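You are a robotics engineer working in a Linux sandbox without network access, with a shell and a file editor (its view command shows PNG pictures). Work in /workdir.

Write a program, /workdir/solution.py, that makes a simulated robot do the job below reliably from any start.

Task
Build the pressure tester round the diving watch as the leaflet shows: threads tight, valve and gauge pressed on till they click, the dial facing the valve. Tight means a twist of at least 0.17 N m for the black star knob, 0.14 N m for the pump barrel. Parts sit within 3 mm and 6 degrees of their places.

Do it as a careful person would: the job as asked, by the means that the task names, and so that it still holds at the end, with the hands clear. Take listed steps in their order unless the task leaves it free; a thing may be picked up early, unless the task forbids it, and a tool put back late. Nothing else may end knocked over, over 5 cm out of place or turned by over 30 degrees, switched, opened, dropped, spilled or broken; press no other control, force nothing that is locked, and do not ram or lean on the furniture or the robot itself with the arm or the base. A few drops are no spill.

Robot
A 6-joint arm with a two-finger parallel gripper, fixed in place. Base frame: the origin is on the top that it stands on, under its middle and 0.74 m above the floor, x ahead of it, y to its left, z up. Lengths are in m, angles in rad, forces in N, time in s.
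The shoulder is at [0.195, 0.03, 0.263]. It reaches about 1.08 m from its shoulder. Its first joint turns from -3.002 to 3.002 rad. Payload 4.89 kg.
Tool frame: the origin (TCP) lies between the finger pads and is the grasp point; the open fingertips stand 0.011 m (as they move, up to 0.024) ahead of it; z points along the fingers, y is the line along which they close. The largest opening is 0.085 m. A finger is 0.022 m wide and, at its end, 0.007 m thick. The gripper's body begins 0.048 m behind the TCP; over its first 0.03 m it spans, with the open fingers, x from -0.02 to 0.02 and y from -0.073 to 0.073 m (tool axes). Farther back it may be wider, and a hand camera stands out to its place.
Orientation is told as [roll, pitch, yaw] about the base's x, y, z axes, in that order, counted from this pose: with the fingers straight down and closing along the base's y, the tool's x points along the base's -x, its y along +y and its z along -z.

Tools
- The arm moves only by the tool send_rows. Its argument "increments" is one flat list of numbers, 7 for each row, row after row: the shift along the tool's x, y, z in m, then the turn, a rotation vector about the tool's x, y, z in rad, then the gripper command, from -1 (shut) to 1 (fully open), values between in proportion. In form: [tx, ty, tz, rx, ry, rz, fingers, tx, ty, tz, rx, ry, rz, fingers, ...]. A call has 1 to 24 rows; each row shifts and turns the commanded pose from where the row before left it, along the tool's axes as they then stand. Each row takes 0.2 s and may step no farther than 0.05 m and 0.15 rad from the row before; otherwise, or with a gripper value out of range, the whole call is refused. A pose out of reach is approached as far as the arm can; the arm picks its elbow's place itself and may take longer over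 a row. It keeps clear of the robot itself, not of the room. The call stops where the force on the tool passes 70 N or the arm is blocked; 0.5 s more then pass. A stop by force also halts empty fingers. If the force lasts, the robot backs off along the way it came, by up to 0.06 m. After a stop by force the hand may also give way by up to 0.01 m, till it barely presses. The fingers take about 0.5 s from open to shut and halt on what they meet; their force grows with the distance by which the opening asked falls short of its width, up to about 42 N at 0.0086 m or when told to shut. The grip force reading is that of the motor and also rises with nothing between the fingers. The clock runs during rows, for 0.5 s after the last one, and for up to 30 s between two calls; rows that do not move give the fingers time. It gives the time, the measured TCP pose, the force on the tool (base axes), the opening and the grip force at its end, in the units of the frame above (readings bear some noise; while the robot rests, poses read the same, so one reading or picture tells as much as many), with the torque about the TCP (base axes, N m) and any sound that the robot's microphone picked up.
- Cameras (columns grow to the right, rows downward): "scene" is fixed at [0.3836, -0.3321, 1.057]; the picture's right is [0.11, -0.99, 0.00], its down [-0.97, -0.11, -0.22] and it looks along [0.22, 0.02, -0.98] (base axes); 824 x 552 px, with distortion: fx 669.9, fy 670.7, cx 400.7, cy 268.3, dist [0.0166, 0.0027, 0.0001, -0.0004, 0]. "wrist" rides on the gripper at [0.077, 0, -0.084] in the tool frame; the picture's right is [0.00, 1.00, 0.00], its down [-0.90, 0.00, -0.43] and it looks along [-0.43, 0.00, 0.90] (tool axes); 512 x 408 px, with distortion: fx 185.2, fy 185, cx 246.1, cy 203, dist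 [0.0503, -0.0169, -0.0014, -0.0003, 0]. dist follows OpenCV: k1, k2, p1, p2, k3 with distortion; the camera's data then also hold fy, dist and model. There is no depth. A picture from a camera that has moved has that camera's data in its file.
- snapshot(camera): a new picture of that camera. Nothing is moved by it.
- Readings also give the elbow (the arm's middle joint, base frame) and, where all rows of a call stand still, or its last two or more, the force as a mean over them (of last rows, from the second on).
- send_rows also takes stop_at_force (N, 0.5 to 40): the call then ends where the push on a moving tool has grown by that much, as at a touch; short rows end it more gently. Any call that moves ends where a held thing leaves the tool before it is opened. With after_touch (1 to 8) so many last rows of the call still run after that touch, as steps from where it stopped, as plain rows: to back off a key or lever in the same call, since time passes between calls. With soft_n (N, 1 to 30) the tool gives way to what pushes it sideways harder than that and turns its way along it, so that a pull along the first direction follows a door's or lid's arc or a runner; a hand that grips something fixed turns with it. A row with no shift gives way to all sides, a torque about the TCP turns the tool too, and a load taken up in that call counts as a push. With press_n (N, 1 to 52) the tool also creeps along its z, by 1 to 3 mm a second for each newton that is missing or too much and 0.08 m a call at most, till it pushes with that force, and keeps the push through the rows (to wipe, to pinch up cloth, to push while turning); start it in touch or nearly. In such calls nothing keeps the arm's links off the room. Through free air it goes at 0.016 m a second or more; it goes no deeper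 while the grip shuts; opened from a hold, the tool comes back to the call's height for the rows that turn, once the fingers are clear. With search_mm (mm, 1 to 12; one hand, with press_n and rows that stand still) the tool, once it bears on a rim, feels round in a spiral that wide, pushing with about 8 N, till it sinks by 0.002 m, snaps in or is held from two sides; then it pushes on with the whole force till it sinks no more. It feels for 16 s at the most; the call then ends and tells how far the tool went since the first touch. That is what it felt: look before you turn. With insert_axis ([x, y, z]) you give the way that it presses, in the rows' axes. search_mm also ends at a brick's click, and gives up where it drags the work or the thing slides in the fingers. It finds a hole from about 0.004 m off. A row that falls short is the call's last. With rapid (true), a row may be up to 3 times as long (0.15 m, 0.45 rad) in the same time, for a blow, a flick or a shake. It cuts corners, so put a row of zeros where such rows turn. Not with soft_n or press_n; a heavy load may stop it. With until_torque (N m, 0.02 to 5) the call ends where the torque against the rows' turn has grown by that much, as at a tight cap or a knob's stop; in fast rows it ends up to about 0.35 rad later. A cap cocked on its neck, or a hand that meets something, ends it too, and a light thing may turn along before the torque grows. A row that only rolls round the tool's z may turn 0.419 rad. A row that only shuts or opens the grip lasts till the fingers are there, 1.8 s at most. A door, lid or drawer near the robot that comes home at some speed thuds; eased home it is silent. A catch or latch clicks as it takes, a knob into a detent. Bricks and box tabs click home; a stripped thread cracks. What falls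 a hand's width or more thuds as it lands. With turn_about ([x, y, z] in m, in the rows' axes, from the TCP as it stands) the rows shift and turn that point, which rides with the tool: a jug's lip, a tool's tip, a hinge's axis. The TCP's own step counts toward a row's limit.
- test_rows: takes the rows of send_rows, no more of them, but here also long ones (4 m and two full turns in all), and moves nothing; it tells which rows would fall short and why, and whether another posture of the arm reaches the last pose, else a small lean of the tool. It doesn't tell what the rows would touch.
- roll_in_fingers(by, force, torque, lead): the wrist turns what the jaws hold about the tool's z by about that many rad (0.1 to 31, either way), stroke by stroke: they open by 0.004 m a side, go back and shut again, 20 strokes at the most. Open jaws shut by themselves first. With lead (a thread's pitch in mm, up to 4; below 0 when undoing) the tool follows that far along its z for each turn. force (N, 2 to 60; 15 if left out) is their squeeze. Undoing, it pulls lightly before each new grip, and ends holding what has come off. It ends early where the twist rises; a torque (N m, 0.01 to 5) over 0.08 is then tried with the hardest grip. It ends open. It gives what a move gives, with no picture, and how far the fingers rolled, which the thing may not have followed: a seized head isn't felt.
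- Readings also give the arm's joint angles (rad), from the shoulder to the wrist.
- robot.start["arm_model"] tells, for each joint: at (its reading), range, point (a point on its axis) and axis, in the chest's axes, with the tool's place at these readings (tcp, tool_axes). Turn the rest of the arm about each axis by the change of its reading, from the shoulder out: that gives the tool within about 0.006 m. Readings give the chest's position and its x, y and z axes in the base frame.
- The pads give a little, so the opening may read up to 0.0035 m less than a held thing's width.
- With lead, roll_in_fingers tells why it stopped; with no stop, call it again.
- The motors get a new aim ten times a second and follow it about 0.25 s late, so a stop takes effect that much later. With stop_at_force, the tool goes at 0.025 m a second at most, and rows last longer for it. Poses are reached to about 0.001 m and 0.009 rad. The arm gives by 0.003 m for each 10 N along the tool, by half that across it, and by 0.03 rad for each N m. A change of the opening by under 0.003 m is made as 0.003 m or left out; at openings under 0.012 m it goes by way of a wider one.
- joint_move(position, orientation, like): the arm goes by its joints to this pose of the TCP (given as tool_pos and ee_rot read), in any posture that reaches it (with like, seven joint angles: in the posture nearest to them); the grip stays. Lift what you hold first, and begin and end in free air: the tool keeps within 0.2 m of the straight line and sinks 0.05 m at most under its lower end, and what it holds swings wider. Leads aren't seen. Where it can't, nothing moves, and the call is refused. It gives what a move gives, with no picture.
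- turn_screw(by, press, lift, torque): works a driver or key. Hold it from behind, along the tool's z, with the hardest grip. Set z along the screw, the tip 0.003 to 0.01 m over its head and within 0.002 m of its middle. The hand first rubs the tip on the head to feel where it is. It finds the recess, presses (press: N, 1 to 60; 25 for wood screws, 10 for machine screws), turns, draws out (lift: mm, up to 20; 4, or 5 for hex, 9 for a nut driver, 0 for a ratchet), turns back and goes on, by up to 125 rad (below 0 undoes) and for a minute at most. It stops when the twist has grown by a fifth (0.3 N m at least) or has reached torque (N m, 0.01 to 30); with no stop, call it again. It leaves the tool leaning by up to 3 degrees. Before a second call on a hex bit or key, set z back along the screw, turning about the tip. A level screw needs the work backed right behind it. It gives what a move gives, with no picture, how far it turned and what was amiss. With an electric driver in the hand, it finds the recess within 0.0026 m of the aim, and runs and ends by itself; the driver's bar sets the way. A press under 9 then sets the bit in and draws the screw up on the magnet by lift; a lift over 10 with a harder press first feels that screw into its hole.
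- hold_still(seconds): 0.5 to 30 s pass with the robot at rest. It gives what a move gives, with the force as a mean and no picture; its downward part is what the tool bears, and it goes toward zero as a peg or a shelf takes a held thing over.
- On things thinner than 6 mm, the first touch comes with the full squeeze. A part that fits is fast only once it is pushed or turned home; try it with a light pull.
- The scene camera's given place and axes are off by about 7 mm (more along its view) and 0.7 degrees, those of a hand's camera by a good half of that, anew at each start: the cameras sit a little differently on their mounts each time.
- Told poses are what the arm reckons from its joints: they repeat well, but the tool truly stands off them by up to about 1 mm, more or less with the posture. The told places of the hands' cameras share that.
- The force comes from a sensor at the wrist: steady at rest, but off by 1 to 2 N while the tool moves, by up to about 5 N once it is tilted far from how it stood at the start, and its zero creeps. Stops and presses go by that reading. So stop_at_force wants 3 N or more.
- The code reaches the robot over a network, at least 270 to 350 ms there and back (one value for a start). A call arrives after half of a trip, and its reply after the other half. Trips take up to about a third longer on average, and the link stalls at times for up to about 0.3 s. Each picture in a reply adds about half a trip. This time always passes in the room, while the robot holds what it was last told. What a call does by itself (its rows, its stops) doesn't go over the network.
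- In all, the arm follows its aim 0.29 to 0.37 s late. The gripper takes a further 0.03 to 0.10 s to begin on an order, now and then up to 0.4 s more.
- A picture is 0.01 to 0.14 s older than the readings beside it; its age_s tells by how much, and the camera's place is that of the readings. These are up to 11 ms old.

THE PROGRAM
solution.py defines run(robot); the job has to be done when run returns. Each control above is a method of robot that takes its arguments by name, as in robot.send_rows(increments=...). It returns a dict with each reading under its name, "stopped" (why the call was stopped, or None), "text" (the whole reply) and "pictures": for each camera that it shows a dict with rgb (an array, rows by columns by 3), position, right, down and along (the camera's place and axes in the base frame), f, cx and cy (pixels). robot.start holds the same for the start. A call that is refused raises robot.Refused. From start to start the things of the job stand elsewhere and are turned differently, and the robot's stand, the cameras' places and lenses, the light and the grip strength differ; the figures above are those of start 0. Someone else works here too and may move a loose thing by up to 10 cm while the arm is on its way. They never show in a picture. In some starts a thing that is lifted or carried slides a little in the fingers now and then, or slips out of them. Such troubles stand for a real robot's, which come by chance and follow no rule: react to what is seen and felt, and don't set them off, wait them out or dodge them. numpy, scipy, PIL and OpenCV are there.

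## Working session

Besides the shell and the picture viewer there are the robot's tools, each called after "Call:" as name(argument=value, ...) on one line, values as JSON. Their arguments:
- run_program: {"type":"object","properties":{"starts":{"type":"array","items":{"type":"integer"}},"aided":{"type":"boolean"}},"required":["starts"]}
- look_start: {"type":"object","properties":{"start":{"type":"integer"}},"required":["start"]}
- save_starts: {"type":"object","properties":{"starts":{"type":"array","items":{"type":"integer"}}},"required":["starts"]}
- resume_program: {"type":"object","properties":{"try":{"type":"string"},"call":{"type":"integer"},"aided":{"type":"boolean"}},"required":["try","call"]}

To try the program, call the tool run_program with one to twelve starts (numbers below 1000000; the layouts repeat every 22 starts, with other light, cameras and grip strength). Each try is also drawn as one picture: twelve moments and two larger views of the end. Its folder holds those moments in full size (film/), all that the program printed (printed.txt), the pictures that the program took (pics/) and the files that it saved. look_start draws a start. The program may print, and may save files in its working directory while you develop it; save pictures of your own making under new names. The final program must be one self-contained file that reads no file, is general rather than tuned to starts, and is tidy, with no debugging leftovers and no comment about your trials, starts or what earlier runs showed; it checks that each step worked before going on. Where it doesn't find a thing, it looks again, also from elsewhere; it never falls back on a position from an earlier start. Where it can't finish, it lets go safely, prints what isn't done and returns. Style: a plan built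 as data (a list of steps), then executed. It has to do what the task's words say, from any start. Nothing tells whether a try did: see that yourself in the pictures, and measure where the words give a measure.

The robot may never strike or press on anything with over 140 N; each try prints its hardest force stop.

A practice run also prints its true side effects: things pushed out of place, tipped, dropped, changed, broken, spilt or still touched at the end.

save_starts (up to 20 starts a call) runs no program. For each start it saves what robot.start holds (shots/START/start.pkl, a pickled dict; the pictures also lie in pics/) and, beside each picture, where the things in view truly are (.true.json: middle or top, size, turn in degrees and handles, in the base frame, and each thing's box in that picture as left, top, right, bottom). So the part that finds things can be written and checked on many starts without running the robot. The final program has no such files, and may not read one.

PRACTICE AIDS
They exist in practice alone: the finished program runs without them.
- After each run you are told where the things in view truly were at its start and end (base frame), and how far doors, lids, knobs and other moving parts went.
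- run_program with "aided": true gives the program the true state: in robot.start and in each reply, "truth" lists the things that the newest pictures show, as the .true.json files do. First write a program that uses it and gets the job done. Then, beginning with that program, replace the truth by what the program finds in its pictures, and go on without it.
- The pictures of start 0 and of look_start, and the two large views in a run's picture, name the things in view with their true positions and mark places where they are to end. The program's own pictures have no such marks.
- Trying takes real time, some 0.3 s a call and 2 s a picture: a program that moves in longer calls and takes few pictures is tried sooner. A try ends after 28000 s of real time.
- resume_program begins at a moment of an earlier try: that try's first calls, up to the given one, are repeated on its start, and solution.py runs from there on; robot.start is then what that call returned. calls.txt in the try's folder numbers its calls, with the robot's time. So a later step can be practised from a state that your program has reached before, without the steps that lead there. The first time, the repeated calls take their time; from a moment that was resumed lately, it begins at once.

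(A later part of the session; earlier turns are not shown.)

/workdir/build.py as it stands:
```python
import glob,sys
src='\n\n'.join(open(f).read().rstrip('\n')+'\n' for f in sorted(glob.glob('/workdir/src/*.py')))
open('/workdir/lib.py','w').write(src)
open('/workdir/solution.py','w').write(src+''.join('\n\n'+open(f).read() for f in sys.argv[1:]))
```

```bash
cd /workdir; cat exp/devhook.py | head -80; python3 build.py exp/devhook.py; python3 -c "import ast;ast.parse(open('solution.py').read())"
```

```text
import os, pickle, time, sys, io
np.set_printoptions(precision=2, suppress=True, linewidth=220)
LOG = open('log.txt', 'w')
START = int(os.getcwd().split('start')[-1]) if 'start' in os.getcwd() else -1
def log(*a): print(*a, file=LOG, flush=True)
_print = print
def print(*a, **k):
    _print(*a, **k)
    if 'file' not in k: _print('PRINT', *a, file=LOG, flush=True)
    if sys.exc_info()[1] and not isinstance(sys.exc_info()[1], Trouble): log('BUG', __import__('traceback').format_exc()[-1500:])
BEST, SCORES, _best_of, _score = [0], [0, 0], best_of, score
def best_of(results):
    r = _best_of(results); BEST[:] = BEST[-5:] + [round(float(r[0]), 2)]; return r
def score(*a):
    r = _score(*a); SCORES[:] = SCORES[-1:] + [round(float(r), 2)]; return r
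def mm(v): return np.round(np.array(v) / MM, 1)
def st(p):
    s = to_step(p); return f'{mm(s[:3])} {np.round(s[3:] / DEG, 1)}'
def short(kind): return kind.name.split()[-1]

class Spy:
    """logs every call"""
    def __init__(self, robot):
        self._r, self.start, self.Refused, self.n, self.truth, self.shots, self.job = robot, robot.start, robot.Refused, 0, {}, [], None
        self.see(robot.start); self.last = {a: b for a, b in robot.start.items() if a not in ('pictures', 'text')}
    def see(self, r):
        T = r.get('truth') or []
        for name in {t['name'] for t in T}:
            x = [t for t in T if t['name'] == name]
            held = self.job and self.job.bench.held and self.job.bench.held.kind.name == name
            if name in self.truth and name != 'black star knob' and len(x) == 1 and name in KINDS and not held:
                d = norm(np.subtract(x[0]['centre'], self.truth[name][0]['centre']))
                if d > 0.006: log('  SHIFTED', name, round(d / MM), 'tilt', self.truth[name][0]['tilt'], '->', x[0]['tilt'], 'z', x[0]['centre'][2])
            old = [o for o in self.truth.get(name, []) if name == 'black star knob' and len(x) < 3 and all(norm(np.subtract(o['centre'], t['centre'])) > 0.01 for t in x)]
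            self.truth[name] = (x + old)[:3]
    def __getattr__(self, name):
        f = getattr(self._r, name)
        def call(**k):
            r = f(**k); self.n += 1; self.see(r)
            o = {a: b for a, b in k.items() if a not in ('increments', 'insert_axis')}
            rows = len(k.get('increments', [])) // 7
            if name == 'snapshot':
                self.shots.append(dict(n=self.n, cam=k['camera'], pic={a: b for a, b in r['pictures'][k['camera']].items() if a != 'rgb'}, truth=r.get('truth'), opening=self.last['opening']))
                log(self.n, 'snap', len(self.shots) - 1)
            elif name != 'test_rows':
                self.last = {a: b for a, b in r.items() if a not in ('pictures', 'text')}
                known = ('text','pictures','clock','tool_pos','ee_rot','wrist_force','torque','opening','gripper_force','joint angles','elbow','chest position','chest axes','truth','stopped','mean force','mean torque','stops so far',"joints allow a turn about the tool's z of")
                log(self.n, name[:4], rows, o or '', f"t{r['clock']:.0f}", mm(r['tool_pos']), 'F', np.array(r['wrist_force']), 'T', r['torque'], 'o', mm(r['opening']), r['gripper_force'], (r['stopped'] or '')[:45 + 200 * ('passe' in (r['stopped'] or ''))], {a: b for a, b in r.items() if a not in known and not a.startswith('stopped')} or '')
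            return r
        return call

KINDS = {k.name: k for k in (ring, stand, watch, cylinder, lip_seal, lid, knob, valve, gauge, barrel, plunger, base, leaflet, seal_board, pump_board, knob_board, gear_board)}
class Saver(pickle.Pickler):
    def persistent_id(self, o):
        if isinstance(o, type) and globals().get(o.__name__) is o: return ('cls', o.__name__)
        if isinstance(o, Kind): return ('kind', o.name)
        if isinstance(o, Spy): return ('robot',)
        if isinstance(o, Step) and o in PLAN: return ('step', PLAN.index(o))
        if isinstance(o, Hold): return next(('hold', k.name, h.index(o)) for k, h in HOLDS.items() if o in h)
def load_job(path, robot):
    class Loader(pickle.Unpickler):
        def persistent_load(self, p):
            return PLAN[p[1]] if p[0] == 'step' else globals()[p[1]] if p[0] == 'cls' else KINDS[p[1]] if p[0] == 'kind' else robot if p[0] == 'robot' else HOLDS[KINDS[p[1]]][p[2]]
    return Loader(open(path, 'rb')).load()
def save_job(job, number):
    job.arm.reply = {a: b for a, b in job.arm.reply.items() if a != 'pictures'}
    Saver(open(f'job_{number}.pkl', 'wb')).dump((job.arm.robot.n, job))
    pickle.dump(job.arm.robot.shots, open('shots.pkl', 'wb'))

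def nearest_truth(robot, thing):
    return min(robot.truth.get(thing.kind.name, [None]), key=lambda t: t and norm(thing.centre - t['centre']))
def err(robot, thing):
    t = thing.pose is not None and nearest_truth(robot, thing)
    return f"err {mm(thing.centre - t['centre'])} tilt {angle_between(thing.pose[:3, 2], Z) / DEG:.1f} true {t['tilt']}" if t else ''
def traced(cls, name, after):
    f = getattr(cls, name)
    def g(self, *a, **k):
        log('>', name); r = f(self, *a, **k); after(self, r, *a); return r
    setattr(cls, name, g)
def _surveyed(s, r, *a):
```

Call:
run_program(starts=[310,314,315,317,319,9,31,53,45,35], aided=true)

```text
start 310: the program ran to its end; ended at 2409 s after 1158 calls; force stops 0; side effects: none; picture: runs/049_start310/film.png
truly, at the start (base frame, m): tester base middle [0.518, -0.301, 0.067], turned -69.0 degrees; black seal ring middle [0.336, -0.03, 0.019], turned -50.0 degrees; watch stand middle [0.684, -0.123, 0.028], turned 83.0 degrees; diving watch middle [0.389, 0.053, 0.017], turned 123.0 degrees; clear cylinder middle [0.644, -0.207, 0.044], turned 96.0 degrees; orange lip seal middle [0.378, -0.139, 0.014], turned 163.0 degrees; chamber lid middle [0.678, -0.417, 0.032], turned -42.0 degrees; pump plunger middle [0.923, -0.264, 0.045], turned -23.0 degrees; black star knob middle [0.597, -0.129, 0.012], turned -86.0 degrees; black star knob middle [0.753, -0.137, 0.008], turned 45.0 degrees; black star knob middle [0.64, -0.061, 0.011], turned 91.0 degrees; pressure gauge middle [0.811, -0.325, 0.018], turned 91.0 degrees; red bleed valve middle [0.998, -0.296, 0.007], turned -118.0 degrees; pump barrel middle [0.858, -0.358, 0.021], turned -17.0 degrees; pressure tester leaflet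 middle [0.821, 0.0, 0.133], turned -45.0 degrees; seal board middle [0.444, -0.011, 0.01], turned -50.0 degrees
truly, at the end (base frame, m): tester base middle [0.519, -0.3, 0.067], turned -69.0 degrees; black seal ring middle [0.51, -0.271, 0.024], turned 14.0 degrees; watch stand middle [0.51, -0.271, 0.044], turned 150.0 degrees; diving watch middle [0.509, -0.272, 0.067], turned 113.0 degrees; clear cylinder middle [0.51, -0.271, 0.067], turned -168.0 degrees; chamber lid middle [0.521, -0.267, 0.13], turned -69.0 degrees; pump plunger middle [0.546, -0.362, 0.092], turned -165.0 degrees; black star knob middle [0.553, -0.254, 0.129], turned -23.0 degrees; black star knob middle [0.503, -0.317, 0.129], turned -118.0 degrees; black star knob middle [0.474, -0.243, 0.129], turned 173.0 degrees; pressure gauge middle [0.51, -0.271, 0.171], turned -69.0 degrees; red bleed valve middle [0.486, -0.281, 0.136], turned -118.0 degrees; pump barrel middle [0.546, -0.362, 0.071], turned 28.0 degrees; pump board middle [0.784, -0.369, 0.022], turned -51.0 degrees; knob board middle [0.672, -0.148, 0.004], turned -45.0 degrees; mainspring barrel middle [0.853, -0.559, 0.029], turned -45.0 degrees
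press the valve on: the red bleed valve has been moved

start 314: the program ran to its end; ended at 2209 s after 1067 calls; force stops 0; side effects: none; picture: runs/049_start314/film.png
truly, at the start (base frame, m): tester base middle [0.139, -0.562, 0.067], turned -167.0 degrees; black seal ring middle [0.126, -0.294, 0.019], turned -83.0 degrees; watch stand middle [0.317, -0.279, 0.028], turned -67.0 degrees; diving watch middle [0.326, -0.497, 0.009], turned -168.0 degrees; clear cylinder middle [0.341, -0.416, 0.048], turned -97.0 degrees; orange lip seal middle [0.146, -0.424, 0.014], turned 31.0 degrees; chamber lid middle [0.285, -0.771, 0.032], turned -85.0 degrees; pump plunger middle [0.294, -0.877, 0.053], turned 156.0 degrees; black star knob middle [0.429, -0.584, 0.008], turned 87.0 degrees; black star knob middle [0.389, -0.516, 0.016], turned 127.0 degrees; black star knob middle [0.291, -0.61, 0.008], turned -81.0 degrees; pressure gauge middle [0.425, -0.682, 0.013], turned -3.0 degrees; red bleed valve middle [0.472, -0.799, 0.007], turned -33.0 degrees; pump barrel middle [0.156, -0.682, 0.012], turned 90.0 degrees; pump board middle [0.266, -0.796, 0.022], turned -90.0 degrees; knob board middle [0.37, -0.58, 0.004], turned -90.0 degrees
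truly, at the end (base frame, m): tester base middle [0.14, -0.562, 0.067], turned -167.0 degrees; black seal ring middle [0.169, -0.558, 0.024], turned 162.0 degrees; watch stand middle [0.169, -0.557, 0.044], turned -115.0 degrees; diving watch middle [0.169, -0.556, 0.067], turned 12.0 degrees; clear cylinder middle [0.169, -0.557, 0.067], turned -129.0 degrees; chamber lid middle [0.172, -0.569, 0.13], turned -168.0 degrees; pump plunger middle [0.074, -0.579, 0.092], turned 5.0 degrees; black star knob middle [0.125, -0.544, 0.129], turned -165.0 degrees; black star knob middle [0.203, -0.526, 0.129], turned 30.0 degrees; black star knob middle [0.18, -0.602, 0.129], turned 147.0 degrees; pressure gauge middle [0.169, -0.558, 0.171], turned -168.0 degrees; red bleed valve middle [0.164, -0.532, 0.136], turned 132.0 degrees; pump barrel middle [0.074, -0.58, 0.071], turned 49.0 degrees; pump board middle [0.266, -0.796, 0.022], turned -90.0 degrees; knob board middle [0.371, -0.58, 0.004], turned -91.0 degrees; seal board middle [0.227, -0.337, 0.01], turned -83.0 degrees
set the cylinder on the black ring: the part slipped out of the fingers

start 315: the program ran to its end; ended at 2751 s after 1252 calls; force stops 0; side effects: none; picture: runs/049_start315/film.png
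truly, at the start (base frame, m): tester base middle [0.578, -0.243, 0.067], turned -45.0 degrees; black seal ring middle [0.305, -0.082, 0.019], turned -32.0 degrees; watch stand middle [0.615, -0.047, 0.02], turned -147.0 degrees; diving watch middle [0.345, -0.171, 0.012], turned 25.0 degrees; clear cylinder middle [0.49, 0.02, 0.048], turned -32.0 degrees; orange lip seal middle [0.408, 0.091, 0.014], turned 68.0 degrees; chamber lid middle [0.775, -0.281, 0.033], turned -159.0 degrees; pump plunger middle [0.919, -0.27, 0.045], turned 130.0 degrees; black star knob middle [0.664, -0.149, 0.016], turned 9.0 degrees; black star knob middle [0.79, -0.158, 0.008], turned 176.0 degrees; black star knob middle [0.499, -0.32, 0.008], turned -60.0 degrees; pressure gauge middle [0.693, -0.085, 0.01], turned 73.0 degrees; red bleed valve middle [0.634, -0.199, 0.007], turned -126.0 degrees; pump barrel middle [0.563, -0.424, 0.013], turned -180.0 degrees; knob board middle [0.659, -0.151, 0.004], turned -47.0 degrees; seal board middle [0.403, -0.031, 0.01], turned -32.0 degrees
truly, at the end (base frame, m): tester base middle [0.575, -0.241, 0.067], turned -45.0 degrees; black seal ring middle [0.556, -0.218, 0.024], turned 48.0 degrees; watch stand middle [0.556, -0.218, 0.044], turned -87.0 degrees; diving watch middle [0.555, -0.219, 0.067], turned 136.0 degrees; clear cylinder middle [0.556, -0.218, 0.067], turned 11.0 degrees; chamber lid middle [0.564, -0.21, 0.13], turned -45.0 degrees; pump plunger middle [0.625, -0.288, 0.092], turned 6.0 degrees; black star knob middle [0.511, -0.206, 0.129], turned -111.0 degrees; black star knob middle [0.568, -0.263, 0.129], turned 130.0 degrees; black star knob middle [0.588, -0.186, 0.129], turned 86.0 degrees; pressure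 gauge middle [0.556, -0.218, 0.171], turned -45.0 degrees; red bleed valve middle [0.538, -0.236, 0.136], turned -30.0 degrees; pump barrel middle [0.625, -0.288, 0.071], turned -96.0 degrees; knob board middle [0.659, -0.151, 0.004], turned -47.0 degrees; pump board middle [0.784, -0.353, 0.022], turned -45.0 degrees; pressure tester leaflet middle [0.821, 0.0, 0.133], turned -45.0 degrees
lay the watch on the stand: the part slipped out of the fingers
press the valve on: no grip on the red bleed valve was found
press the valve on: no grip on the red bleed valve was found

start 317: the program ran to its end; ended at 2590 s after 1226 calls; force stops 0; side effects: none; picture: runs/049_start317/film.png
truly, at the start (base frame, m): tester base middle [0.782, 0.241, 0.067], turned 0.0 degrees; black seal ring middle [0.501, 0.21, 0.019], turned 0.0 degrees; watch stand middle [0.434, 0.398, 0.02], turned 133.0 degrees; diving watch middle [0.427, 0.251, 0.007], turned -74.0 degrees; clear cylinder middle [0.572, 0.415, 0.048], turned -31.0 degrees; orange lip seal middle [0.654, 0.084, 0.006], turned -180.0 degrees; chamber lid middle [1.065, 0.167, 0.024], turned -85.0 degrees; pump plunger middle [0.923, 0.276, 0.053], turned 21.0 degrees; black star knob middle [0.819, 0.11, 0.008], turned -71.0 degrees; black star knob middle [0.736, 0.435, 0.008], turned 175.0 degrees; black star knob middle [0.688, 0.435, 0.008], turned 97.0 degrees; pressure gauge middle [0.811, 0.046, 0.01], turned 103.0 degrees; red bleed valve middle [0.797, 0.33, 0.011], turned -120.0 degrees; pump barrel middle [1.029, 0.343, 0.021], turned 72.0 degrees; wiring chart middle [0.005, 0.449, 0.133], turned 0.0 degrees; seal board middle [0.556, 0.305, 0.01], turned 0.0 degrees
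truly, at the end (base frame, m): tester base middle [0.782, 0.241, 0.067], turned 0.0 degrees; black seal ring middle [0.752, 0.243, 0.024], turned 16.0 degrees; watch stand middle [0.752, 0.243, 0.044], turned -167.0 degrees; diving watch middle [0.752, 0.241, 0.067], turned -178.0 degrees; clear cylinder middle [0.752, 0.243, 0.067], turned 14.0 degrees; chamber lid middle [0.752, 0.254, 0.13], turned 0.0 degrees; pump plunger middle [0.85, 0.243, 0.092], turned 163.0 degrees; black star knob middle [0.752, 0.289, 0.129], turned -68.0 degrees; black star knob middle [0.712, 0.22, 0.129], turned 125.0 degrees; black star knob middle [0.792, 0.22, 0.129], turned 35.0 degrees; pressure gauge middle [0.752, 0.243, 0.171], turned 0.0 degrees; red bleed valve middle [0.752, 0.217, 0.136], turned 125.0 degrees; pump barrel middle [0.85, 0.243, 0.071], turned -144.0 degrees; knob board middle [0.78, 0.37, 0.004], turned 0.0 degrees; pump board middle [1.018, 0.315, 0.022], turned -3.0 degrees; seal board middle [0.556, 0.305, 0.01], turned 0.0 degrees
lower the lid over the rods: the chamber lid does not go home
lower the lid over the rods: the chamber lid does not go home
press the valve on: the part slipped out of the fingers
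have the plunger within reach: the part slipped out of the fingers

start 319: the program ran to its end; ended at 2332 s after 1175 calls; force stops 0; side effects: none; picture: runs/049_start319/film.png
truly, at the start (base frame, m): tester base middle [0.237, -0.48, 0.067], turned -90.0 degrees; black seal ring middle [0.232, -0.158, 0.019], turned -94.0 degrees; watch stand middle [0.233, -0.265, 0.028], turned 130.0 degrees; diving watch middle [0.36, -0.291, 0.015], turned 142.0 degrees; clear cylinder middle [0.394, -0.136, 0.048], turned 97.0 degrees; orange lip seal middle [0.048, -0.395, 0.006], turned 92.0 degrees; chamber lid middle [0.425, -0.775, 0.022], turned 65.0 degrees; pump plunger middle [0.387, -0.575, 0.045], turned 89.0 degrees; black star knob middle [0.123, -0.5, 0.008], turned -80.0 degrees; black star knob middle [0.394, -0.494, 0.016], turned 144.0 degrees; black star knob middle [0.44, -0.424, 0.008], turned 75.0 degrees; pressure gauge middle [0.216, -0.736, 0.018], turned 163.0 degrees; red bleed valve middle [0.338, -0.805, 0.015], turned 43.0 degrees; pump barrel middle [0.087, -0.649, 0.017], turned -128.0 degrees; pump board middle [0.256, -0.715, 0.022], turned -88.0 degrees; knob board middle [0.365, -0.442, 0.004], turned -86.0 degrees
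truly, at the end (base frame, m): tester base middle [0.237, -0.479, 0.067], turned -90.0 degrees; black seal ring middle [0.24, -0.45, 0.024], turned -71.0 degrees; watch stand middle [0.239, -0.45, 0.044], turned -169.0 degrees; diving watch middle [0.237, -0.45, 0.067], turned 91.0 degrees; clear cylinder middle [0.239, -0.449, 0.067], turned 129.0 degrees; chamber lid middle [0.251, -0.449, 0.13], turned -90.0 degrees; pump plunger middle [0.24, -0.548, 0.092], turned 134.0 degrees; black star knob middle [0.285, -0.449, 0.129], turned 113.0 degrees; black star knob middle [0.216, -0.41, 0.129], turned -158.0 degrees; black star knob middle [0.216, -0.489, 0.129], turned -143.0 degrees; pressure gauge middle [0.24, -0.449, 0.171], turned -91.0 degrees; red bleed valve middle [0.214, -0.449, 0.137], turned 1.0 degrees; pump barrel middle [0.24, -0.547, 0.071], turned -50.0 degrees; pump board middle [0.256, -0.715, 0.022], turned -88.0 degrees; knob board middle [0.365, -0.442, 0.004], turned -86.0 degrees; pressure tester leaflet middle [0.581, -0.48, 0.133], turned -90.0 degrees
screw the pump barrel onto its stud: the part slipped out of the fingers
screw the pump barrel onto its stud: no clear way for the arm
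screw the pump barrel onto its stud: no clear way for the arm

start 9: the program ran to its end; ended at 2799 s after 1329 calls; force stops 0; side effects: none; picture: runs/049_start9/film.png
truly, at the start (base frame, m): tester base middle [0.782, 0.241, 0.067], turned 0.0 degrees; black seal ring middle [0.501, 0.21, 0.019], turned 0.0 degrees; watch stand middle [0.434, 0.398, 0.02], turned 133.0 degrees; diving watch middle [0.427, 0.251, 0.007], turned -74.0 degrees; clear cylinder middle [0.572, 0.415, 0.048], turned -31.0 degrees; orange lip seal middle [0.654, 0.084, 0.006], turned -180.0 degrees; chamber lid middle [1.065, 0.167, 0.024], turned -85.0 degrees; pump plunger middle [0.923, 0.276, 0.053], turned 21.0 degrees; black star knob middle [0.819, 0.11, 0.008], turned -71.0 degrees; black star knob middle [0.736, 0.435, 0.008], turned 175.0 degrees; black star knob middle [0.688, 0.435, 0.008], turned 97.0 degrees; pressure gauge middle [0.811, 0.046, 0.01], turned 103.0 degrees; red bleed valve middle [0.797, 0.33, 0.011], turned -120.0 degrees; pump barrel middle [1.029, 0.343, 0.021], turned 72.0 degrees; wiring chart middle [0.005, 0.449, 0.133], turned 0.0 degrees
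truly, at the end (base frame, m): tester base middle [0.779, 0.242, 0.067], turned 0.0 degrees; black seal ring middle [0.749, 0.244, 0.024], turned 99.0 degrees; watch stand middle [0.749, 0.244, 0.044], turned 134.0 degrees; diving watch middle [0.749, 0.242, 0.067], turned -179.0 degrees; clear cylinder middle [0.749, 0.244, 0.067], turned -48.0 degrees; chamber lid middle [0.749, 0.256, 0.13], turned 0.0 degrees; pump plunger middle [0.847, 0.244, 0.092], turned 67.0 degrees; black star knob middle [0.749, 0.29, 0.129], turned 89.0 degrees; black star knob middle [0.789, 0.221, 0.129], turned -43.0 degrees; black star knob middle [0.709, 0.221, 0.129], turned -72.0 degrees; pressure gauge middle [0.749, 0.245, 0.171], turned 0.0 degrees; red bleed valve middle [0.749, 0.219, 0.136], turned -135.0 degrees; pump barrel middle [0.847, 0.244, 0.071], turned -90.0 degrees; knob board middle [0.78, 0.37, 0.004], turned 0.0 degrees; pump board middle [1.018, 0.315, 0.022], turned -3.0 degrees; seal board middle [0.556, 0.305, 0.01], turned 0.0 degrees
lower the lid over the rods: the part slipped out of the fingers
run knob 2 down its rod: the part slipped out of the fingers

start 31: the program ran to its end; ended at 2371 s after 1113 calls; force stops 0; side effects: none; picture: runs/049_start31/film.png
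truly, at the start (base frame, m): tester base middle [0.782, 0.242, 0.067], turned 0.0 degrees; black seal ring middle [0.501, 0.21, 0.019], turned 0.0 degrees; watch stand middle [0.434, 0.398, 0.02], turned 133.0 degrees; diving watch middle [0.427, 0.251, 0.007], turned -74.0 degrees; clear cylinder middle [0.572, 0.415, 0.048], turned -31.0 degrees; orange lip seal middle [0.654, 0.084, 0.006], turned -180.0 degrees; chamber lid middle [1.065, 0.168, 0.024], turned -85.0 degrees; pump plunger middle [0.923, 0.276, 0.053], turned 21.0 degrees; black star knob middle [0.819, 0.11, 0.008], turned -71.0 degrees; black star knob middle [0.735, 0.436, 0.008], turned 175.0 degrees; black star knob middle [0.688, 0.435, 0.008], turned 97.0 degrees; pressure gauge middle [0.811, 0.046, 0.01], turned 103.0 degrees; red bleed valve middle [0.797, 0.33, 0.011], turned -120.0 degrees; pump barrel middle [1.028, 0.343, 0.021], turned 72.0 degrees
truly, at the end (base frame, m): tester base middle [0.781, 0.242, 0.067], turned 0.0 degrees; black seal ring middle [0.75, 0.244, 0.024], turned 135.0 degrees; watch stand middle [0.751, 0.243, 0.044], turned -152.0 degrees; diving watch middle [0.751, 0.242, 0.067], turned -180.0 degrees; clear cylinder middle [0.751, 0.243, 0.067], turned 76.0 degrees; chamber lid middle [0.751, 0.255, 0.13], turned 0.0 degrees; pump plunger middle [0.849, 0.244, 0.092], turned -129.0 degrees; black star knob middle [0.75, 0.29, 0.129], turned 51.0 degrees; black star knob middle [0.711, 0.22, 0.129], turned -49.0 degrees; black star knob middle [0.791, 0.221, 0.129], turned 31.0 degrees; pressure gauge middle [0.751, 0.244, 0.171], turned 0.0 degrees; red bleed valve middle [0.751, 0.218, 0.136], turned -74.0 degrees; pump barrel middle [0.849,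 0.244, 0.071], turned -56.0 degrees; knob board middle [0.78, 0.37, 0.004], turned 0.0 degrees; pump board middle [1.018, 0.315, 0.022], turned -3.0 degrees; seal board middle [0.556, 0.305, 0.01], turned 0.0 degrees

start 53: the program ran to its end; ended at 2244 s after 1077 calls; force stops 0; side effects: none; picture: runs/049_start53/film.png
truly, at the start (base frame, m): tester base middle [0.782, 0.242, 0.067], turned 0.0 degrees; black seal ring middle [0.501, 0.21, 0.019], turned 0.0 degrees; watch stand middle [0.434, 0.398, 0.02], turned 133.0 degrees; diving watch middle [0.427, 0.251, 0.007], turned -74.0 degrees; clear cylinder middle [0.572, 0.415, 0.048], turned -31.0 degrees; orange lip seal middle [0.654, 0.084, 0.006], turned -180.0 degrees; chamber lid middle [1.065, 0.168, 0.024], turned -85.0 degrees; pump plunger middle [0.923, 0.276, 0.053], turned 21.0 degrees; black star knob middle [0.819, 0.11, 0.008], turned -71.0 degrees; black star knob middle [0.735, 0.436, 0.008], turned 175.0 degrees; black star knob middle [0.688, 0.435, 0.008], turned 97.0 degrees; pressure gauge middle [0.811, 0.046, 0.01], turned 103.0 degrees; red bleed valve middle [0.797, 0.33, 0.011], turned -120.0 degrees; pump barrel middle [1.028, 0.343, 0.021], turned 72.0 degrees; seal board middle [0.556, 0.305, 0.01], turned 0.0 degrees
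truly, at the end (base frame, m): tester base middle [0.781, 0.241, 0.067], turned 0.0 degrees; black seal ring middle [0.751, 0.243, 0.024], turned 99.0 degrees; watch stand middle [0.751, 0.243, 0.044], turned -93.0 degrees; diving watch middle [0.751, 0.241, 0.067], turned -179.0 degrees; clear cylinder middle [0.751, 0.243, 0.067], turned 20.0 degrees; chamber lid middle [0.751, 0.254, 0.13], turned -1.0 degrees; pump plunger middle [0.849, 0.243, 0.092], turned -144.0 degrees; black star knob middle [0.751, 0.289, 0.129], turned 104.0 degrees; black star knob middle [0.711, 0.22, 0.129], turned -54.0 degrees; black star knob middle [0.791, 0.22, 0.129], turned -142.0 degrees; pressure gauge middle [0.751, 0.243, 0.171], turned -2.0 degrees; red bleed valve middle [0.751, 0.217, 0.137], turned -98.0 degrees; pump barrel middle [0.849, 0.243, 0.071], turned -105.0 degrees; knob board middle [0.78, 0.37, 0.004], turned 0.0 degrees; pump board middle [1.018, 0.315, 0.022], turned -3.0 degrees; pressure tester leaflet middle [0.789, 0.581, 0.133], turned 1.0 degrees

start 45: the program ran to its end; ended at 2194 s after 1055 calls; force stops 0; side effects: none; picture: runs/049_start45/film.png
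truly, at the start (base frame, m): tester base middle [0.237, -0.58, 0.067], turned -90.0 degrees; black seal ring middle [0.21, -0.301, 0.019], turned -90.0 degrees; watch stand middle [0.325, -0.383, 0.028], turned 115.0 degrees; diving watch middle [0.301, -0.215, 0.007], turned -76.0 degrees; clear cylinder middle [0.456, -0.315, 0.046], turned 140.0 degrees; orange lip seal middle [0.356, -0.573, 0.014], turned 26.0 degrees; chamber lid middle [0.224, -0.863, 0.025], turned 72.0 degrees; pump plunger middle [0.476, -0.914, 0.045], turned 141.0 degrees; black star knob middle [0.45, -0.535, 0.008], turned 27.0 degrees; black star knob middle [0.453, -0.622, 0.008], turned 60.0 degrees; black star knob middle [0.11, -0.606, 0.008], turned -80.0 degrees; pressure gauge middle [0.155, -0.757, 0.016], turned 170.0 degrees; red bleed valve middle [0.477, -0.846, 0.007], turned 160.0 degrees; pump barrel middle [0.263, -0.76, 0.021], turned 59.0 degrees; seal board middle [0.305, -0.356, 0.01], turned -90.0 degrees; knob board middle [0.37, -0.58, 0.004], turned -90.0 degrees
truly, at the end (base frame, m): tester base middle [0.237, -0.58, 0.067], turned -90.0 degrees; black seal ring middle [0.24, -0.55, 0.024], turned 43.0 degrees; watch stand middle [0.24, -0.55, 0.044], turned 173.0 degrees; diving watch middle [0.239, -0.55, 0.067], turned 90.0 degrees; clear cylinder middle [0.24, -0.55, 0.067], turned 80.0 degrees; chamber lid middle [0.252, -0.55, 0.13], turned -90.0 degrees; pump plunger middle [0.239, -0.648, 0.092], turned -145.0 degrees; black star knob middle [0.217, -0.51, 0.129], turned 34.0 degrees; black star knob middle [0.216, -0.59, 0.129], turned -52.0 degrees; black star knob middle [0.286, -0.551, 0.129], turned -102.0 degrees; pressure gauge middle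 [0.24, -0.55, 0.171], turned -90.0 degrees; red bleed valve middle [0.214, -0.55, 0.136], turned -127.0 degrees; pump barrel middle [0.239, -0.648, 0.071], turned 63.0 degrees; knob board middle [0.37, -0.58, 0.004], turned -90.0 degrees; pump board middle [0.305, -0.804, 0.022], turned -90.0 degrees; pressure tester leaflet middle [0.587, -0.588, 0.133], turned -90.0 degrees

start 35: the program ran to its end; ended at 2456 s after 1215 calls; force stops 0; side effects: none; picture: runs/049_start35/film.png
truly, at the start (base frame, m): tester base middle [0.237, -0.58, 0.067], turned -90.0 degrees; black seal ring middle [0.089, -0.248, 0.019], turned -95.0 degrees; watch stand middle [0.119, -0.596, 0.02], turned 44.0 degrees; diving watch middle [0.157, -0.33, 0.017], turned -64.0 degrees; clear cylinder middle [0.42, -0.442, 0.044], turned 98.0 degrees; orange lip seal middle [0.437, -0.319, 0.006], turned 124.0 degrees; chamber lid middle [0.197, -0.889, 0.025], turned -127.0 degrees; pump plunger middle [0.306, -0.891, 0.015], turned 134.0 degrees; black star knob middle [0.116, -0.505, 0.008], turned -49.0 degrees; black star knob middle [0.345, -0.678, 0.008], turned -155.0 degrees; black star knob middle [0.324, -0.631, 0.008], turned 10.0 degrees; pressure gauge middle [0.074, -0.752, 0.01], turned 37.0 degrees; red bleed valve middle [0.297, -0.802, 0.015], turned 65.0 degrees; pump barrel middle [0.469, -0.885, 0.013], turned -36.0 degrees; knob board middle [0.388, -0.542, 0.004], turned -87.0 degrees; pressure tester leaflet middle [0.577, -0.601, 0.133], turned -91.0 degrees
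truly, at the end (base frame, m): tester base middle [0.236, -0.578, 0.067], turned -91.0 degrees; black seal ring middle [0.239, -0.548, 0.024], turned -161.0 degrees; watch stand middle [0.239, -0.548, 0.044], turned 45.0 degrees; diving watch middle [0.238, -0.548, 0.067], turned 89.0 degrees; clear cylinder middle [0.239, -0.548, 0.067], turned -8.0 degrees; chamber lid middle [0.251, -0.549, 0.13], turned -91.0 degrees; pump plunger middle [0.237, -0.646, 0.092], turned -65.0 degrees; black star knob middle [0.215, -0.587, 0.129], turned 115.0 degrees; black star knob middle [0.285, -0.549, 0.129], turned -88.0 degrees; pressure gauge middle [0.239, -0.548, 0.171], turned -90.0 degrees; red bleed valve middle [0.213, -0.548, 0.136], turned -1.0 degrees; pump barrel middle [0.237, -0.646, 0.071], turned -57.0 degrees; pump board middle [0.305, -0.804, 0.022], turned -90.0 degrees; knob board middle [0.388, -0.542, 0.004], turned -87.0 degrees; pressure tester leaflet middle [0.577, -0.601, 0.133], turned -91.0 degrees; fourth wheel middle [0.288, -0.998, 0.029], turned -90.0 degrees
set the lip seal into the cylinder: the part slipped out of the fingers
run knob 1 down its rod: the black star knob has been moved
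screw the pump barrel onto its stud: the part slipped out of the fingers
```

```bash
cd /workdir; grep -c BUG runs/049_*/log.txt; sed -n 80,200p exp/devhook.py | cut -c1-220; tail -12 runs/049_start35/log.txt | cut -c1-250
```

```text
runs/049_start31/log.txt:0
runs/049_start310/log.txt:0
runs/049_start314/log.txt:0
runs/049_start315/log.txt:0
runs/049_start317/log.txt:0
runs/049_start319/log.txt:0
runs/049_start35/log.txt:0
runs/049_start45/log.txt:0
runs/049_start53/log.txt:0
runs/049_start9/log.txt:0
def _surveyed(s, r, *a):
    o = ''
    for p in s.loose():
        t = p.pose is not None and nearest_truth(s.robot, p)
        o += f" {short(p.kind)}:" + ('MISSING' if p.pose is None else (f"{norm(p.centre - t['centre']) / MM:.0f}" if t else 'ok'))
    log('SURVEY mount', st(s.camera.error), o)
traced(Bench, 'survey', _surveyed)
traced(Bench, 'find_boards', lambda s, r, *a: log('leaflet+boards', BEST[-5:]))
traced(Bench, 'locate', lambda s, r, t: log('located', short(t.kind), BEST[-1], mm(t.centre), err(s.robot, t)))
traced(Hand, 'look', lambda s, r, *a: log('in hand', st(s.in_hand @ s.move.on_part), SCORES, err(s.arm.robot, Thing(s.bench.held.kind, r.tool @ s.in_hand))))
traced(Hand, 'reach_for', lambda s, r, g, *a: log('reached', st(inverse(g) @ s.arm.pose)))
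traced(Bench, 'sight', lambda s, r, h, v: log('host seen', BEST[-1], st(inverse(h.pose) @ r), mm(s.base.pose[:2, 3]), round(heading(s.base.pose) / DEG, 1)))
traced(Job, 'insert', lambda s, r, *a: log('inserted', mm(s.height) if r else 'ALREADY', s.arm.load))
traced(Arm, 'push', lambda s, r, f: log('pushed', f, mm(s.pose[:3, 3]), s.load, s.clicks))
traced(Job, 'lower', lambda s, r, f: log('lowered', f, mm(s.height)))
def _yaw(s, p):
    t = nearest_truth(s.arm.robot, s.part_for(p)); b = s.arm.robot.truth.get('tester base')
    return f"yaw {(t['yaw'] - b[0]['yaw'] + 180) % 360 - 180:.0f} z {t['centre'][2]}" if t and b else ''
traced(Job, 'inspect', lambda s, r, p: log('inspected', BEST[-1], mm(s.offset(p)[:2]), round(s.offset(p)[2] / DEG, 1), err(s.arm.robot, s.part_for(p)), _yaw(s, p)))
traced(Bench, 'look_round', lambda s, r, t: log('looked round', short(t.kind), BEST[-1], err(s.robot, t), [(mm(x['centre']), x['tilt']) for x in s.robot.truth.get(t.kind.name, [])]))
traced(Job, 'feel_for_seat', lambda s, r, *a: log('FELT', mm((s.arm.pose - s.tool_at_seat)[:3, 3])))
traced(Job, 'press_from_above', lambda s, r, *a: log('pressed', a[-1], s.arm.clicks))
_run = Screwing.run
def srun(self, steps, **o):
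    before = self.arm.joints[5]; r = _run(self, steps, **o)
    self.trace = getattr(self, 'trace', '') + (f" [{self.arm.joints[5] - before:.1f}{'!' * r}]" if len(steps) > 1 else '') + f" {(self.arm.twist - self.rest_twist) * 100:.0f}"
    return r
Screwing.run = srun
traced(Screwing, 'leave', lambda s, r: log('TURNS', getattr(s, 'trace', ''), err(s.arm.robot, s.thing)))
_take = Hand.take
def take(self, thing, m, views):
    log('TAKE', f"lean {m.grip.lean / DEG:.0f} hold {HOLDS[thing.kind].index(m.grip.hold)} at {mm(m.grip.pose[:3, 3])} cost {m.cost:.2f} open {mm(m.opening)} {mm(m.release)} tilts {[round(angle_between((p @ m.on_part)[:3
    return _take(self, thing, m, views)
Hand.take = take

DROP, DROPS, RNG = {}, {}, np.random.default_rng(START + 1000)
_follow = Arm.follow
def follow(self, poses, pace):
    """practice: let a carried part fall on the way"""
    job = self.robot.job; held = job.bench.held
    if held and not DROPS.get(held) and len(poses) > 4:
        DROPS[held] = True
        if RNG.random() < DROP.get(held.kind, DROP.get(None, 0)):
            share = RNG.uniform(0.15, 1); k = max(2, int(len(poses) * share))
            _follow(self, poses[:k], pace)
            way = unit(poses[min(k + 1, len(poses) - 1)][:3, 3] - poses[k - 2][:3, 3]) * pace * (share < 0.95)
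            step = np.append(self.pose[:3, :3].T @ way, np.zeros(3))
            tilt = RNG.uniform(0, 0.12) * (RNG.random() < 0.6) * RNG.choice((-1, 1))
            rows = self.rows(np.tile(step * 0.3 + (0, 0, 0, 0, tilt, 0), (4, 1)))
            asked, self.asked = self.asked, min(WIDEST, self.opening + 0.006)
            rows += self.rows(np.tile(step, (4, 1))); self.asked = asked
            rows += self.rows(np.zeros((3, 6)))
            log('INJECTED DROP', short(held.kind), round(share, 2), round(tilt * 4 / DEG))
            self.note(self.robot.send_rows(increments=rows))
            if self.grip_force < 1 or self.opening < 0.002: raise Lost('dropped for practice')
            raise Trouble('practice drop failed')
    return _follow(self, poses, pace)
Arm.follow = follow

RESUME, choose = None, lambda plan: plan
def run(robot):
    robot = Spy(robot); plan = choose(list(PLAN)); saved = set()
    if RESUME:
        robot.n, job = load_job(f'/workdir/runs/{RESUME[0]}/job_{RESUME[1]}.pkl', robot); job.arm.note(robot.start)
    else:
        job = Job(robot, plan)
    robot.job = job
    try:
        while job.left and job.attempt < ATTEMPTS:
            number = len(job.done)
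            if not job.trouble:
                if number not in saved: save_job(job, number); saved.add(number)
                log('=====', number, job.left[0].text, 'call', robot.n, 't', robot.last['clock'])
            job.try_next_step()
        log('===== END' if not job.left else '===== GAVE UP', robot.last['clock'])
    except Exception:
        import traceback; log(traceback.format_exc()[-1500:])
    finally:
        save_job(job, 99)
    try:
        job.stand_clear()
    finally:
        pickle.dump(robot.shots, open('shots.pkl', 'wb')); log('cpu', time.process_time(), 'rss', __import__('resource').getrusage(0).ru_maxrss >> 10)
1207 send 10  t2436 [ 229.9 -651.   171.5] F [-0.8 -0.2  0.4] T [0.01, -0.09, 0.01] o 85.2 0.0  
1208 snap 247
1209 send 23  t2442 [ 202.3 -647.9  196.1] F [-0.6  0.   1. ] T [-0.03, -0.02, 0.0] o 85.2 0.0  
1210 snap 248
1211 send 24  t2448 [ 233.6 -660.9  198.8] F [-0.4  0.1  0.3] T [-0.04, -0.04, -0.02] o 85.2 0.1  
1212 send 11  t2451 [ 246.3 -662.9  169.7] F [-0.7  0.   0.4] T [0.0, -0.09, -0.03] o 85.2 0.0  
1213 snap 249
inspected 0.83 [1.  0.4] 0.8 err [ 0.3 -0.4 -0.2] tilt 0.6 true 0 yaw 26 z 0.092
===== END 2451.1
1214 send 2  t2454 [ 246.3 -663.1  189.9] F [-0.3 -0.1  0.1] T [0.02, -0.03, -0.03] o 85.2 0.1  
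1215 send 5  t2456 [ 246.3 -663.   249.6] F [-0.2 -0.2  0. ] T [0.05, -0.03, -0.03] o 85.2 0.0  
cpu 134.958217561 rss 316
```

```bash
cd /workdir; grep -n "PRINT\|^==\|STEP" runs/049_start317/log.txt | cut -c1-200 | head -50
```

```text
1:===== 0 find the tester and its parts call 0 t 0.0
48:===== 1 lay the black ring round the boss call 43 t 81.8
148:===== 2 set the stand into the boss call 108 t 254.4
227:===== 3 lay the watch on the stand call 161 t 374.2
286:===== 4 set the cylinder on the black ring call 200 t 455.6
349:===== 5 check that the watch still lies on the stand call 241 t 539.8
359:===== 6 set the lip seal into the cylinder call 248 t 561.7
420:===== 7 lower the lid over the rods call 289 t 640.7
477:PRINT lower the lid over the rods: the chamber lid does not go home
503:PRINT lower the lid over the rods: the chamber lid does not go home
591:===== 8 run knob 1 down its rod call 399 t 861.7
667:===== 9 run knob 2 down its rod call 453 t 987.4
749:===== 10 run knob 3 down its rod call 511 t 1120.5
830:===== 11 turn knob 3 till it bears call 570 t 1254.2
869:===== 12 turn knob 2 till it bears call 602 t 1327.2
927:===== 13 tighten knob 1 call 653 t 1412.4
972:===== 14 tighten knob 3 call 691 t 1482.3
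998:===== 15 tighten knob 2 call 710 t 1512.5
1033:===== 16 tighten knob 1 call 738 t 1556.0
1058:===== 17 check that knob 1 is down call 756 t 1582.8
1069:===== 18 check that knob 2 is down call 764 t 1596.9
1078:===== 19 check that knob 3 is down call 770 t 1609.7
1087:===== 20 check that the lid is level call 776 t 1623.0
1096:===== 21 press the valve on call 782 t 1636.0
1169:PRINT press the valve on: the part slipped out of the fingers
1258:===== 22 have the pump barrel within reach call 897 t 1875.7
1299:===== 23 have the plunger within reach call 929 t 1944.5
1331:PRINT have the plunger within reach: the part slipped out of the fingers
1354:===== 24 press the gauge on, its dial facing the valve call 971 t 2039.8
1470:===== 25 screw the pump barrel onto its stud call 1049 t 2207.0
1573:===== 26 tighten the pump barrel call 1121 t 2365.8
1627:===== 27 check that the pump barrel is down call 1168 t 2461.8
1641:===== 28 slide the plunger into the barrel call 1179 t 2488.6
1709:===== END 2585.3
```

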